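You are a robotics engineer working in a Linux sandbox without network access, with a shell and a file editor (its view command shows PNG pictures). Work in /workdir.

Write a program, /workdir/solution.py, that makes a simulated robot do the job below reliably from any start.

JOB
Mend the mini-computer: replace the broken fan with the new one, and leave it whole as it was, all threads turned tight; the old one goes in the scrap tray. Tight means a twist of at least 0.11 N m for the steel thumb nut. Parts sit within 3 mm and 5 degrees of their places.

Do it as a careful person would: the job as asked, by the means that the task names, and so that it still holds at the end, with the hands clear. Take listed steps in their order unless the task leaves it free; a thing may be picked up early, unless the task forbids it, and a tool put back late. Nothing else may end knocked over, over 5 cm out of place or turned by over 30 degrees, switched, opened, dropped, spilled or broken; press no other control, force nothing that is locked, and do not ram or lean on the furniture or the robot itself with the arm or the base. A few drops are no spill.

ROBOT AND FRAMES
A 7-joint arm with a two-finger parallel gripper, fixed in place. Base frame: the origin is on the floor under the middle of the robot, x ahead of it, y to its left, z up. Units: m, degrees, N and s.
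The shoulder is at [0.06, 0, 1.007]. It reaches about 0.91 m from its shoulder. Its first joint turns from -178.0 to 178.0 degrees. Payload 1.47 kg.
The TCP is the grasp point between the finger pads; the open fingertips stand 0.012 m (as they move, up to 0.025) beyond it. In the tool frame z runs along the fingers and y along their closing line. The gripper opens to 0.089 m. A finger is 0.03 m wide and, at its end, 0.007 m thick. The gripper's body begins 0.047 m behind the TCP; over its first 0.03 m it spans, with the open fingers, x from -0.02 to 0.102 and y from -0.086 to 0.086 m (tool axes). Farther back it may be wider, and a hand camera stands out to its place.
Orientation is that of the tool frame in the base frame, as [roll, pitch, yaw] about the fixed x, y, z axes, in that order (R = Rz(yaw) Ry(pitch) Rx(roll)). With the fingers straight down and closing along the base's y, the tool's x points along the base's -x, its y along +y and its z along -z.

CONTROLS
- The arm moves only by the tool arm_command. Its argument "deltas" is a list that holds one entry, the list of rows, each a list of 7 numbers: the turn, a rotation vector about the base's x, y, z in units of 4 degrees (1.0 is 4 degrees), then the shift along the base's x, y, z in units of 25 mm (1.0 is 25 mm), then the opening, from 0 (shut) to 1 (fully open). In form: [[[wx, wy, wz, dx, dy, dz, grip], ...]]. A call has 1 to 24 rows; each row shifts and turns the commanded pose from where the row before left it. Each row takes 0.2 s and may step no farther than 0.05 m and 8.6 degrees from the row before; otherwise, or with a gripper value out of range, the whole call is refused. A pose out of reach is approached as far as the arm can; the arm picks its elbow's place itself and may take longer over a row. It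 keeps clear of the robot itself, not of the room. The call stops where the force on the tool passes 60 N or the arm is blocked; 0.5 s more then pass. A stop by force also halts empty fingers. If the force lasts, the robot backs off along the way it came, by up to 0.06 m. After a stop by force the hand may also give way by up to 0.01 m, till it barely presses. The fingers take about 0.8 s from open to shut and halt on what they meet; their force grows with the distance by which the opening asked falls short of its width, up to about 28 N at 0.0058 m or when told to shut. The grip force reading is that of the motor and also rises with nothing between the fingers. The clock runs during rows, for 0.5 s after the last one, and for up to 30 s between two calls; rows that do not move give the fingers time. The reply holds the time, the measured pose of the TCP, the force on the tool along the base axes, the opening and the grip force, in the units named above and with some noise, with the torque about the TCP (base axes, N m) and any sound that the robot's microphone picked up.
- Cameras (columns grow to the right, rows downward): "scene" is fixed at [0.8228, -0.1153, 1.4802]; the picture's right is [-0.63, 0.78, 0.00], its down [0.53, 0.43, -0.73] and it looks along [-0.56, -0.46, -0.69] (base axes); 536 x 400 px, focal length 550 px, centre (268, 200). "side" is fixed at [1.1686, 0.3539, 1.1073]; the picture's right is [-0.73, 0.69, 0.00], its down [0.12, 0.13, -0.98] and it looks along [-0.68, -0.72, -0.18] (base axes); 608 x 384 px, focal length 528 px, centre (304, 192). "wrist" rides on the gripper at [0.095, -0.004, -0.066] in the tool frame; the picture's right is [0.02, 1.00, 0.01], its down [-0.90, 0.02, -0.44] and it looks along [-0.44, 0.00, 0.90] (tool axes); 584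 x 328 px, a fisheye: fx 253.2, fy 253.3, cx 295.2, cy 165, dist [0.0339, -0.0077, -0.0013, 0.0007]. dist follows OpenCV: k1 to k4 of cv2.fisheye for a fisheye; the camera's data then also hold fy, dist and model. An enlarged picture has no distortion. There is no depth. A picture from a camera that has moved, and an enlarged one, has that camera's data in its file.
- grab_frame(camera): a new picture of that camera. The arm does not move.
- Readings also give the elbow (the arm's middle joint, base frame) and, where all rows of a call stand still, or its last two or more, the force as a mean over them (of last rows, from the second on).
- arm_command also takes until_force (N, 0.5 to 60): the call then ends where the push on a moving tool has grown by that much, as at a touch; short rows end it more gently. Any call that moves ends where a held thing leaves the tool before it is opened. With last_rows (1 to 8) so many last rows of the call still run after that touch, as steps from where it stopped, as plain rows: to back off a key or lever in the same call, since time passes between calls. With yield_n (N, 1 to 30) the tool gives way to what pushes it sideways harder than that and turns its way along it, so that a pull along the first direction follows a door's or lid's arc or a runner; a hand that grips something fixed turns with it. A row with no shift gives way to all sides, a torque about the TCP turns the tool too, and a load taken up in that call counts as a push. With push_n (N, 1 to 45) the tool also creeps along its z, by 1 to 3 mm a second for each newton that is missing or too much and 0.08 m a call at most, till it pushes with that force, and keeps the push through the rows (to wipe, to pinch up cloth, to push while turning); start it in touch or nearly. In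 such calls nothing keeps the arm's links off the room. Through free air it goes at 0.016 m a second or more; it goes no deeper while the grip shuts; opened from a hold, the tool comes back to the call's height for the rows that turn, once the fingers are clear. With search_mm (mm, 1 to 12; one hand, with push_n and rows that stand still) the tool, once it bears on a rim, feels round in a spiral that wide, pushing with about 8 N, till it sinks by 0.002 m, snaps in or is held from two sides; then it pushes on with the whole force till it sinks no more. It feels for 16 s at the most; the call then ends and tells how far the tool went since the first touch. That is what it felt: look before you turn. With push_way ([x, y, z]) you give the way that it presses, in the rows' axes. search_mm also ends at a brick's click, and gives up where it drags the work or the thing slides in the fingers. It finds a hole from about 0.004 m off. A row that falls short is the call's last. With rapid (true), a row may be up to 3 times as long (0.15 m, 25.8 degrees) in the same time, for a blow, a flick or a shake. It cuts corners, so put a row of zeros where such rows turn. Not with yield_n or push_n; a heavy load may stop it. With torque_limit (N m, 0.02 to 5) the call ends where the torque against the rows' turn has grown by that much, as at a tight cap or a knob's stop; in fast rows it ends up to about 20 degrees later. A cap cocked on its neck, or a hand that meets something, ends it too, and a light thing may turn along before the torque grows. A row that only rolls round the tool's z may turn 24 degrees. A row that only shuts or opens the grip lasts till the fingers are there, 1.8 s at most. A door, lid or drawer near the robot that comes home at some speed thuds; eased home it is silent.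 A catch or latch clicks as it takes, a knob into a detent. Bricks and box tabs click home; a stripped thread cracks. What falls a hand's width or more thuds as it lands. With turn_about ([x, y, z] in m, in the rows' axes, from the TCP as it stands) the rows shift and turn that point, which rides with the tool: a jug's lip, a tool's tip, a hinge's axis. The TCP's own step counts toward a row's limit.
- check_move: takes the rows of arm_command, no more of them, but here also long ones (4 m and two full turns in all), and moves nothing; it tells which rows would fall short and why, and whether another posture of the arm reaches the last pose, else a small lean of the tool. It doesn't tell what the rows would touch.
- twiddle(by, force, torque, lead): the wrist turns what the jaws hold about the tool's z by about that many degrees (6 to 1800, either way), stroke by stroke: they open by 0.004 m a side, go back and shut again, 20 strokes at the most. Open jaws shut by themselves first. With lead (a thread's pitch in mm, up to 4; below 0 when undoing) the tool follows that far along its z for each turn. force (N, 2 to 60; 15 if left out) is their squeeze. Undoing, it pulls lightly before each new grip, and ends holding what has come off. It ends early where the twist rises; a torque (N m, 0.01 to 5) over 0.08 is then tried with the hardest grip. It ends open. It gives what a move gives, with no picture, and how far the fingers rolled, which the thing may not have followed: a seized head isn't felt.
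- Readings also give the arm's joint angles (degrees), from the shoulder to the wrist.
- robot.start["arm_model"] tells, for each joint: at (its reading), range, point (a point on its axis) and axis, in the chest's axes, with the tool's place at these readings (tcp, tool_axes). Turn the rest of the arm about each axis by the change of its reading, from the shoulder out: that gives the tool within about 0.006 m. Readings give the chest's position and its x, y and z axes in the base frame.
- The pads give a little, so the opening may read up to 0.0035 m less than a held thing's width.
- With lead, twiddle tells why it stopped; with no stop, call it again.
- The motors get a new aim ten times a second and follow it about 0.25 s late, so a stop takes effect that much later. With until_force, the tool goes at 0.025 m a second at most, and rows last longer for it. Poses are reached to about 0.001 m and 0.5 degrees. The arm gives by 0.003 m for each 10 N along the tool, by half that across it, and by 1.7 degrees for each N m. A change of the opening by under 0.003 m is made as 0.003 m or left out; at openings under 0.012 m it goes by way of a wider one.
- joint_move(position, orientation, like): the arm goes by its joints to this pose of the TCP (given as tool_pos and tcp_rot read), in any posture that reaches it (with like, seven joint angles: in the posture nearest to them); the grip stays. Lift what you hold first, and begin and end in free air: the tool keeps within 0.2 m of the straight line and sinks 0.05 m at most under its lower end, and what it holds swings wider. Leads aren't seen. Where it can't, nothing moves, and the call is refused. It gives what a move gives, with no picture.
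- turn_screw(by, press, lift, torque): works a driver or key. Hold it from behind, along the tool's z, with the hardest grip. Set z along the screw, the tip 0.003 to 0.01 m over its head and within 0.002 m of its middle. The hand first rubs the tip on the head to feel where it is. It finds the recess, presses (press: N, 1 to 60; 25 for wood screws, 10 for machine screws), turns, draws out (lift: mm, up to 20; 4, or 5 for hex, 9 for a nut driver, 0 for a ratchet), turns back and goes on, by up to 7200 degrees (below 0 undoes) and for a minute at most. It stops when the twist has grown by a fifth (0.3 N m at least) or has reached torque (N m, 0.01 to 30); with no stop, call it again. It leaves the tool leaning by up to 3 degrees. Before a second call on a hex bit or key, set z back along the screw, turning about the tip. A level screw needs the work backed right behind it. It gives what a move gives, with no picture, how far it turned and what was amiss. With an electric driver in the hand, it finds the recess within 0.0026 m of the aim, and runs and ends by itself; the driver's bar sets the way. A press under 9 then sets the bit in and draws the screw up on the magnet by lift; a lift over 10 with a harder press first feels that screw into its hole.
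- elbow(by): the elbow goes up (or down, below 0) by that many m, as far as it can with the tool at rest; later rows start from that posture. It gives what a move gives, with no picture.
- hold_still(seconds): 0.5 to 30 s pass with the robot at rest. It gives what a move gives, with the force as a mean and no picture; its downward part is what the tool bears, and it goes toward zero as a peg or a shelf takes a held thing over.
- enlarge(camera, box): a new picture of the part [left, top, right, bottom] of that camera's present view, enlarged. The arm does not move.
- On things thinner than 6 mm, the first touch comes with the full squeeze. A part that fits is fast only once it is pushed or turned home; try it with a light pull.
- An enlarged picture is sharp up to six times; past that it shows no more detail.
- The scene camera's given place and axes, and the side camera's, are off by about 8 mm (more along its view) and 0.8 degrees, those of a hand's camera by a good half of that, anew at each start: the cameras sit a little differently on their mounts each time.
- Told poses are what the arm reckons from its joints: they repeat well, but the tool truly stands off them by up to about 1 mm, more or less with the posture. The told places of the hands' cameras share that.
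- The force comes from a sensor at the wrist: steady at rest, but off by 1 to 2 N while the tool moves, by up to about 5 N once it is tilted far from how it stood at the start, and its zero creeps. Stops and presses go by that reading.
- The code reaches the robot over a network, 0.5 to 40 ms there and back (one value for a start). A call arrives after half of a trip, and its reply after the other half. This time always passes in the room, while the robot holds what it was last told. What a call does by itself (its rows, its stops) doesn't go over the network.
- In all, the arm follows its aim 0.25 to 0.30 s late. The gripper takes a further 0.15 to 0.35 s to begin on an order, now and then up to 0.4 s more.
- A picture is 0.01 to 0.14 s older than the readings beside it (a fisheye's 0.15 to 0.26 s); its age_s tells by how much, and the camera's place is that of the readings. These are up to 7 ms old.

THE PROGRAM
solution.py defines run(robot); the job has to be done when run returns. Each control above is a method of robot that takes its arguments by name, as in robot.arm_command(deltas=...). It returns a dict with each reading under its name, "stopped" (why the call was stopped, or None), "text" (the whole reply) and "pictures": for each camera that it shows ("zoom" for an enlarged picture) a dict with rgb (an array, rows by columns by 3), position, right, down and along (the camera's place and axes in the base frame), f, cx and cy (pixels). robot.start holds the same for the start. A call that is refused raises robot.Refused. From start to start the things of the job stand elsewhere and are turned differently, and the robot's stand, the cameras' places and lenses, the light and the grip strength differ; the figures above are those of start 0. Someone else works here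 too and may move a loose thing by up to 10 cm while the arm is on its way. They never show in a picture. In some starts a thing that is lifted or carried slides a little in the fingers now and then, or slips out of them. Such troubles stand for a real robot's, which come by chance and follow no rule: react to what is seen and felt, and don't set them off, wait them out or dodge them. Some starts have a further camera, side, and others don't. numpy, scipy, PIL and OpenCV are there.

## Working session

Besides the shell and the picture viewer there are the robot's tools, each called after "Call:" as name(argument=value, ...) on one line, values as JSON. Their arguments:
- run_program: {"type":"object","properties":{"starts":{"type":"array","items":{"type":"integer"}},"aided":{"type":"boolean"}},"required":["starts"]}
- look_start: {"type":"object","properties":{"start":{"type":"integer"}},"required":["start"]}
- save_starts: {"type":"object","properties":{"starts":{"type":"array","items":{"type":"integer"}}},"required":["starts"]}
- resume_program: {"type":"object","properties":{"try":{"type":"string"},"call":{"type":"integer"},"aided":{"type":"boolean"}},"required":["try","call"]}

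Start 0 reads:
t: 0.0
tool_pos: [0.3109, -0.2048, 0.9707]
tcp_rot: [180.0, 0.0, 180.0]
contact_force: [0.0, 0.1, 0.2]
torque: [-0.01, 0.0, 0.0]
grip_width: 0.0888
finger_force: 0.1
joint angles: [-45.3, -29.1, 5.4, 143.4, 2.9, 65.6, 138.2]
elbow: [-0.0041, 0.0719, 1.2879]
chest position: [0.0001, -0.0, 1.007]
chest axes: [[1.0, -0.0002, 0.0], [0.0002, 1.0, 0.0], [0.0, 0.0, 1.0]]
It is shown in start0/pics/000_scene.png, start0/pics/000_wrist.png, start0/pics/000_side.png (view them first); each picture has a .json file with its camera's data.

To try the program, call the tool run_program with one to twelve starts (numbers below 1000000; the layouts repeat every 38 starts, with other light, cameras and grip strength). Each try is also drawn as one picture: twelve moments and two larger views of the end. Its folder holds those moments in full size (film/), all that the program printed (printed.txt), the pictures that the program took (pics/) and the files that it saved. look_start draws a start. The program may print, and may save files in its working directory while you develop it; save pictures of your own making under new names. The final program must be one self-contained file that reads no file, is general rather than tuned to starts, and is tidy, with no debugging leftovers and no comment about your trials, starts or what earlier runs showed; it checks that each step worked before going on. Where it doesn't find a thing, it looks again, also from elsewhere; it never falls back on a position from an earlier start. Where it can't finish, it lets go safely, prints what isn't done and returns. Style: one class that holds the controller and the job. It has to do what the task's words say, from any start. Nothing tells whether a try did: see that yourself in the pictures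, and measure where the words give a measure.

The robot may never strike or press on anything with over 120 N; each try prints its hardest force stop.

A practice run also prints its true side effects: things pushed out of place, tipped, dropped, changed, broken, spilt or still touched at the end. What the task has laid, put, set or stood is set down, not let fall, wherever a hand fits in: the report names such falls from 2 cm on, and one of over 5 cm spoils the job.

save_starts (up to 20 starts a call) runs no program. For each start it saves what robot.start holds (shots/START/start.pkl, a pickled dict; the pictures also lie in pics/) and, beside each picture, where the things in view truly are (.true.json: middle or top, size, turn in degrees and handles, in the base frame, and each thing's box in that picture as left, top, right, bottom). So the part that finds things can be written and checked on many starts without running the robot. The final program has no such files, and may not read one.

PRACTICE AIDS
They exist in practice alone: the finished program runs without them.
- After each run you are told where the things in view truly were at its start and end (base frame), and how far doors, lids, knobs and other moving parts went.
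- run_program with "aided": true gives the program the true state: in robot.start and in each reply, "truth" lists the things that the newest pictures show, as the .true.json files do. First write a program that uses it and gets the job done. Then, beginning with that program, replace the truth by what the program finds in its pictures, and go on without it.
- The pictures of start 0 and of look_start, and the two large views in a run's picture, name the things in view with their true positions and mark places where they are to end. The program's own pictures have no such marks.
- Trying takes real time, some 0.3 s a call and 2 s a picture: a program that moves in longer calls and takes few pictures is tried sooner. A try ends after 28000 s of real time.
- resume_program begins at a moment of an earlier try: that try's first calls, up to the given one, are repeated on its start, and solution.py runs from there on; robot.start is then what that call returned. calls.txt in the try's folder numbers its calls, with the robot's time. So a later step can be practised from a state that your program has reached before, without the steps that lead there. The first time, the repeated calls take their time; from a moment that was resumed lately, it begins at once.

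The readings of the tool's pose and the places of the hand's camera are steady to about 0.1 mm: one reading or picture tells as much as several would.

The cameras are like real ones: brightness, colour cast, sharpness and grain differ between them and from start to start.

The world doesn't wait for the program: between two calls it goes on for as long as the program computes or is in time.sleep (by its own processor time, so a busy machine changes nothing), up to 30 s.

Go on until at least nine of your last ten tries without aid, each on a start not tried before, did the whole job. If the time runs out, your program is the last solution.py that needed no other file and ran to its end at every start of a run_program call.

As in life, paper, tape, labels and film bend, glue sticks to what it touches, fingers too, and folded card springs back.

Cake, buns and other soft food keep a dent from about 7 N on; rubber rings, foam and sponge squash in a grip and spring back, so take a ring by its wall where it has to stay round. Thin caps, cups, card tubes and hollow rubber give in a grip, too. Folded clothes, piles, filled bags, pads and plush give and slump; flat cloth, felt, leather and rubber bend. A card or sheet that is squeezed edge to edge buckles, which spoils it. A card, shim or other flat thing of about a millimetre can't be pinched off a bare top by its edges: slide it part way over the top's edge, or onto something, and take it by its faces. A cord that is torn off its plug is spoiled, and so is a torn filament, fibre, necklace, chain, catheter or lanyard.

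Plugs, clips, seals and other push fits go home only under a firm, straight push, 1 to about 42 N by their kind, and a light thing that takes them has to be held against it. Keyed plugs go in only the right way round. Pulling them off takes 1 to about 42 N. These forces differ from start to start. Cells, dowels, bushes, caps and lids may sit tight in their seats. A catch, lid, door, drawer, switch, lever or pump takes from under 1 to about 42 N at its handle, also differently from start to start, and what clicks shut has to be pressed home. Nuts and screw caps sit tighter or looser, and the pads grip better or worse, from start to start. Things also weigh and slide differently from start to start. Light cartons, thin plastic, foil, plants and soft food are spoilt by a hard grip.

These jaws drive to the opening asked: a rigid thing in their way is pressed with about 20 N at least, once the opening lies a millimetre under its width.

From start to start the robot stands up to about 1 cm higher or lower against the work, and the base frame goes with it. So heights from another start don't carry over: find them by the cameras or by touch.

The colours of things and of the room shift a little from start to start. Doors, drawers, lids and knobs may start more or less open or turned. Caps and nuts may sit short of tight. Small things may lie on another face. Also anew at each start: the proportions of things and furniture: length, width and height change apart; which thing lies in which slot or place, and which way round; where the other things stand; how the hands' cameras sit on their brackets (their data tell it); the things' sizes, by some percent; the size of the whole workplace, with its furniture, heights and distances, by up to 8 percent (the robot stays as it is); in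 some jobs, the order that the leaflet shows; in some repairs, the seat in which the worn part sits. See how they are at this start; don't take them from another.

```bash
cd /workdir; ls -laR . | head -50; cat start0/pics/*.json; nproc; free -g; python3 -c "import cv2, scipy, numpy; print(cv2.__version__, scipy.__version__, numpy.__version__)"; pip list 2>/dev/null
```

```text
.:
total 16
drwxr-xr-x  4 agent agent 4096 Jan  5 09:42 .
drwxr-xr-x 22 root  root  4096 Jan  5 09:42 ..
drwxr-xr-x  2 agent agent 4096 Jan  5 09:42 pics
drwxr-xr-x  3 agent agent 4096 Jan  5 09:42 start0

./pics:
total 8
drwxr-xr-x 2 agent agent 4096 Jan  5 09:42 .
drwxr-xr-x 4 agent agent 4096 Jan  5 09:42 ..

./start0:
total 12
drwxr-xr-x 3 agent agent 4096 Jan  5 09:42 .
drwxr-xr-x 4 agent agent 4096 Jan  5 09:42 ..
drwxr-xr-x 2 agent agent 4096 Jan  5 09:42 pics

./start0/pics:
total 1020
drwxr-xr-x 2 agent agent   4096 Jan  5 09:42 .
drwxr-xr-x 3 agent agent   4096 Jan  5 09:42 ..
-rw-r--r-- 1 agent agent    198 Jan  1  1970 000_scene.json
-rw-r--r-- 1 agent agent 347049 Jan  1  1970 000_scene.png
-rw-r--r-- 1 agent agent    196 Jan  1  1970 000_side.json
-rw-r--r-- 1 agent agent 395253 Jan  1  1970 000_side.png
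-rw-r--r-- 1 agent agent    274 Jan  1  1970 000_wrist.json
-rw-r--r-- 1 agent agent 274446 Jan  1  1970 000_wrist.png
{"position": [0.8228, -0.1153, 1.4802], "right": [-0.6299, 0.7767, 0.0], "down": [0.5333, 0.4325, -0.727], "along": [-0.5647, -0.4579, -0.6866], "f": 549.5, "cx": 268.0, "cy": 200.0, "age_s": 0.101}{"position": [1.1686, 0.3539, 1.1073], "right": [-0.7273, 0.6864, 0.0], "down": [0.1227, 0.13, -0.9839], "along": [-0.6753, -0.7156, -0.1788], "f": 527.5, "cx": 304.0, "cy": 192.0, "age_s": 0.094}{"position": [0.217, -0.2107, 1.0383], "right": [-0.0212, 0.9997, -0.008], "down": [0.8962, 0.0226, 0.443], "along": [0.4431, 0.0022, -0.8964], "f": 253.2, "cx": 295.2, "cy": 165.0, "fy": 253.3, "dist": [0.0339, -0.0077, -0.0013, 0.0007], "model": "fisheye", "age_s": 0.173}2
               total        used        free      shared  buff/cache   available
Mem:               3           0           3           0           0           3
Swap:              0           0           0
4.12.0 1.16.1 2.3.5
```

View /workdir/start0/pics/000_scene.png

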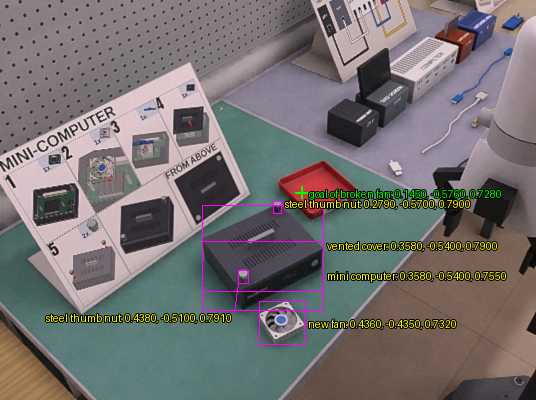

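View /workdir/start0/pics/000_wrist.png

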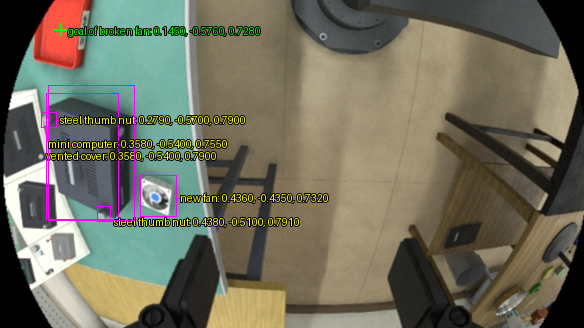

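View /workdir/start0/pics/000_side.png

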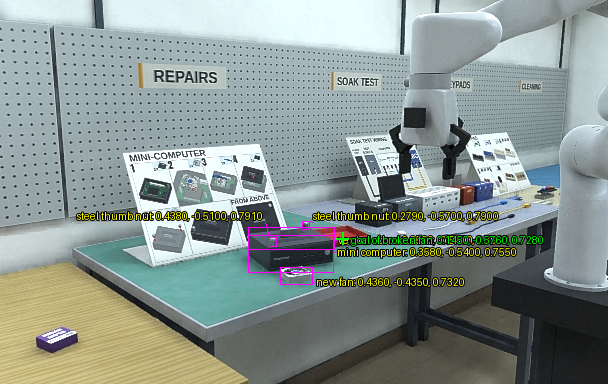

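Call:
save_starts(starts=[0,1,2,3,4,5,6,7,8,9,10,11,12,13,14,15,16,17,18,19])

```text
shots/0: start.pkl, pics/000_scene.true.json, pics/000_wrist.true.json, pics/000_side.true.json
shots/1: start.pkl, pics/000_scene.true.json, pics/000_wrist.true.json, pics/000_side.true.json
shots/2: start.pkl, pics/000_scene.true.json, pics/000_wrist.true.json, pics/000_side.true.json
shots/3: start.pkl, pics/000_scene.true.json, pics/000_wrist.true.json, pics/000_side.true.json
shots/4: start.pkl, pics/000_scene.true.json, pics/000_wrist.true.json, pics/000_side.true.json
shots/5: start.pkl, pics/000_scene.true.json, pics/000_wrist.true.json, pics/000_side.true.json
shots/6: start.pkl, pics/000_scene.true.json, pics/000_wrist.true.json, pics/000_side.true.json
shots/7: start.pkl, pics/000_scene.true.json, pics/000_wrist.true.json, pics/000_side.true.json
shots/8: start.pkl, pics/000_scene.true.json, pics/000_wrist.true.json, pics/000_side.true.json
shots/9: start.pkl, pics/000_scene.true.json, pics/000_wrist.true.json, pics/000_side.true.json
shots/10: start.pkl, pics/000_scene.true.json, pics/000_wrist.true.json, pics/000_side.true.json
shots/11: start.pkl, pics/000_scene.true.json, pics/000_wrist.true.json, pics/000_side.true.json
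shots/12: start.pkl, pics/000_scene.true.json, pics/000_wrist.true.json, pics/000_side.true.json
shots/13: start.pkl, pics/000_scene.true.json, pics/000_wrist.true.json, pics/000_side.true.json
shots/14: start.pkl, pics/000_scene.true.json, pics/000_wrist.true.json, pics/000_side.true.json
shots/15: start.pkl, pics/000_scene.true.json, pics/000_wrist.true.json, pics/000_side.true.json
shots/16: start.pkl, pics/000_scene.true.json, pics/000_wrist.true.json, pics/000_side.true.json
shots/17: start.pkl, pics/000_scene.true.json, pics/000_wrist.true.json, pics/000_side.true.json
shots/18: start.pkl, pics/000_scene.true.json, pics/000_wrist.true.json, pics/000_side.true.json
shots/19: start.pkl, pics/000_scene.true.json, pics/000_wrist.true.json, pics/000_side.true.json
```

```bash
cd /workdir; ls -R shots | head -40; for f in shots/0/pics/*.true.json; do echo $f; cat $f; echo; done
```

```text
shots:
0
1
10
11
12
13
14
15
16
17
18
19
2
3
4
5
6
7
8
9

shots/0:
pics
start.pkl

shots/0/pics:
000_scene.json
000_scene.png
000_scene.true.json
000_side.json
000_side.png
000_side.true.json
000_wrist.json
000_wrist.png
000_wrist.true.json

shots/1:
pics
start.pkl
shots/0/pics/000_scene.true.json
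{"time_s": 0.0, "things": [{"name": "new fan", "centre": [0.436, -0.435, 0.732], "size": [0.054, 0.054, 0.014], "yaw": 69.0, "tilt": 0, "foot_top_z": [0.725, 0.739], "box": [259, 301, 304, 344]}, {"name": "vented cover", "centre": [0.358, -0.54, 0.79], "size": [0.161, 0.134, 0.023], "yaw": 162.0, "tilt": 0, "foot_top_z": [0.778, 0.801], "box": [202, 205, 323, 291]}, {"name": "steel thumb nut", "centre": [0.438, -0.51, 0.791], "size": [0.015, 0.015, 0.018], "yaw": -126.0, "tilt": 0, "foot_top_z": [0.782, 0.8], "box": [238, 270, 248, 283]}, {"name": "steel thumb nut", "centre": [0.279, -0.57, 0.79], "size": [0.015, 0.015, 0.018], "yaw": 162.0, "tilt": 0, "foot_top_z": [0.781, 0.799], "box": [273, 201, 281, 213]}, {"name": "scrap", "top": [0.145, -0.576, 0.728], "size": [0.113, 0.113], "yaw": 162.0}, {"name": "mini computer", "centre": [0.358, -0.54, 0.755], "size": [0.161, 0.134, 0.061], "yaw": 162.0, "tilt": 0, "foot_top_z": [0.725, 0.786], "box": [202, 241, 323, 310]}]}
shots/0/pics/000_side.true.json
{"time_s": 0.0, "things": [{"name": "new fan", "centre": [0.436, -0.435, 0.732], "size": [0.054, 0.054, 0.014], "yaw": 69.0, "tilt": 0, "foot_top_z": [0.725, 0.739], "box": [280, 267, 312, 284]}, {"name": "vented cover", "centre": [0.358, -0.54, 0.79], "size": [0.161, 0.134, 0.023], "yaw": 162.0, "tilt": 0, "foot_top_z": [0.778, 0.801], "box": [248, 227, 334, 249]}, {"name": "steel thumb nut", "centre": [0.438, -0.51, 0.791], "size": [0.015, 0.015, 0.018], "yaw": -126.0, "tilt": 0, "foot_top_z": [0.782, 0.8], "box": [269, 237, 276, 246]}, {"name": "steel thumb nut", "centre": [0.279, -0.57, 0.79], "size": [0.015, 0.015, 0.018], "yaw": 162.0, "tilt": 0, "foot_top_z": [0.781, 0.799], "box": [302, 221, 309, 229]}, {"name": "scrap", "top": [0.145, -0.576, 0.728], "size": [0.113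, 0.113], "yaw": 162.0}, {"name": "mini computer", "centre": [0.358, -0.54, 0.755], "size": [0.161, 0.134, 0.061], "yaw": 162.0, "tilt": 0, "foot_top_z": [0.725, 0.786], "box": [248, 235, 333, 272]}]}
shots/0/pics/000_wrist.true.json
{"time_s": 0.0, "things": [{"name": "new fan", "centre": [0.436, -0.435, 0.732], "size": [0.054, 0.054, 0.014], "yaw": 69.0, "tilt": 0, "foot_top_z": [0.725, 0.739], "box": [140, 175, 176, 216]}, {"name": "vented cover", "centre": [0.358, -0.54, 0.79], "size": [0.161, 0.134, 0.023], "yaw": 162.0, "tilt": 0, "foot_top_z": [0.778, 0.801], "box": [46, 93, 118, 219]}, {"name": "steel thumb nut", "centre": [0.438, -0.51, 0.791], "size": [0.015, 0.015, 0.018], "yaw": -126.0, "tilt": 0, "foot_top_z": [0.782, 0.8], "box": [97, 206, 110, 221]}, {"name": "steel thumb nut", "centre": [0.279, -0.57, 0.79], "size": [0.015, 0.015, 0.018], "yaw": 162.0, "tilt": 0, "foot_top_z": [0.781, 0.799], "box": [41, 112, 56, 127]}, {"name": "scrap", "top": [0.145, -0.576, 0.728], "size": [0.113, 0.113], "yaw": 162.0}, {"name": "mini computer", "centre": [0.358, -0.54, 0.755], "size": [0.161, 0.134, 0.061], "yaw": 162.0, "tilt": 0, "foot_top_z": [0.725, 0.786], "box": [48, 85, 134, 220]}]}
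```

Call:
save_starts(starts=[20,21,22,23,24,25,26,27,28,29,30,31,32,33,34,35,36,37])

```text
shots/20: start.pkl, pics/000_scene.true.json, pics/000_wrist.true.json, pics/000_side.true.json
shots/21: start.pkl, pics/000_scene.true.json, pics/000_wrist.true.json, pics/000_side.true.json
shots/22: start.pkl, pics/000_scene.true.json, pics/000_wrist.true.json, pics/000_side.true.json
shots/23: start.pkl, pics/000_scene.true.json, pics/000_wrist.true.json, pics/000_side.true.json
shots/24: start.pkl, pics/000_scene.true.json, pics/000_wrist.true.json, pics/000_side.true.json
shots/25: start.pkl, pics/000_scene.true.json, pics/000_wrist.true.json, pics/000_side.true.json
shots/26: start.pkl, pics/000_scene.true.json, pics/000_wrist.true.json, pics/000_side.true.json
shots/27: start.pkl, pics/000_scene.true.json, pics/000_wrist.true.json, pics/000_side.true.json
shots/28: start.pkl, pics/000_scene.true.json, pics/000_wrist.true.json, pics/000_side.true.json
shots/29: start.pkl, pics/000_scene.true.json, pics/000_wrist.true.json, pics/000_side.true.json
shots/30: start.pkl, pics/000_scene.true.json, pics/000_wrist.true.json, pics/000_side.true.json
shots/31: start.pkl, pics/000_scene.true.json, pics/000_wrist.true.json, pics/000_side.true.json
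shots/32: start.pkl, pics/000_scene.true.json, pics/000_wrist.true.json, pics/000_side.true.json
shots/33: start.pkl, pics/000_scene.true.json, pics/000_wrist.true.json, pics/000_side.true.json
shots/34: start.pkl, pics/000_scene.true.json, pics/000_wrist.true.json, pics/000_side.true.json
shots/35: start.pkl, pics/000_scene.true.json, pics/000_wrist.true.json, pics/000_side.true.json
shots/36: start.pkl, pics/000_scene.true.json, pics/000_wrist.true.json, pics/000_side.true.json
shots/37: start.pkl, pics/000_scene.true.json, pics/000_wrist.true.json, pics/000_side.true.json
```

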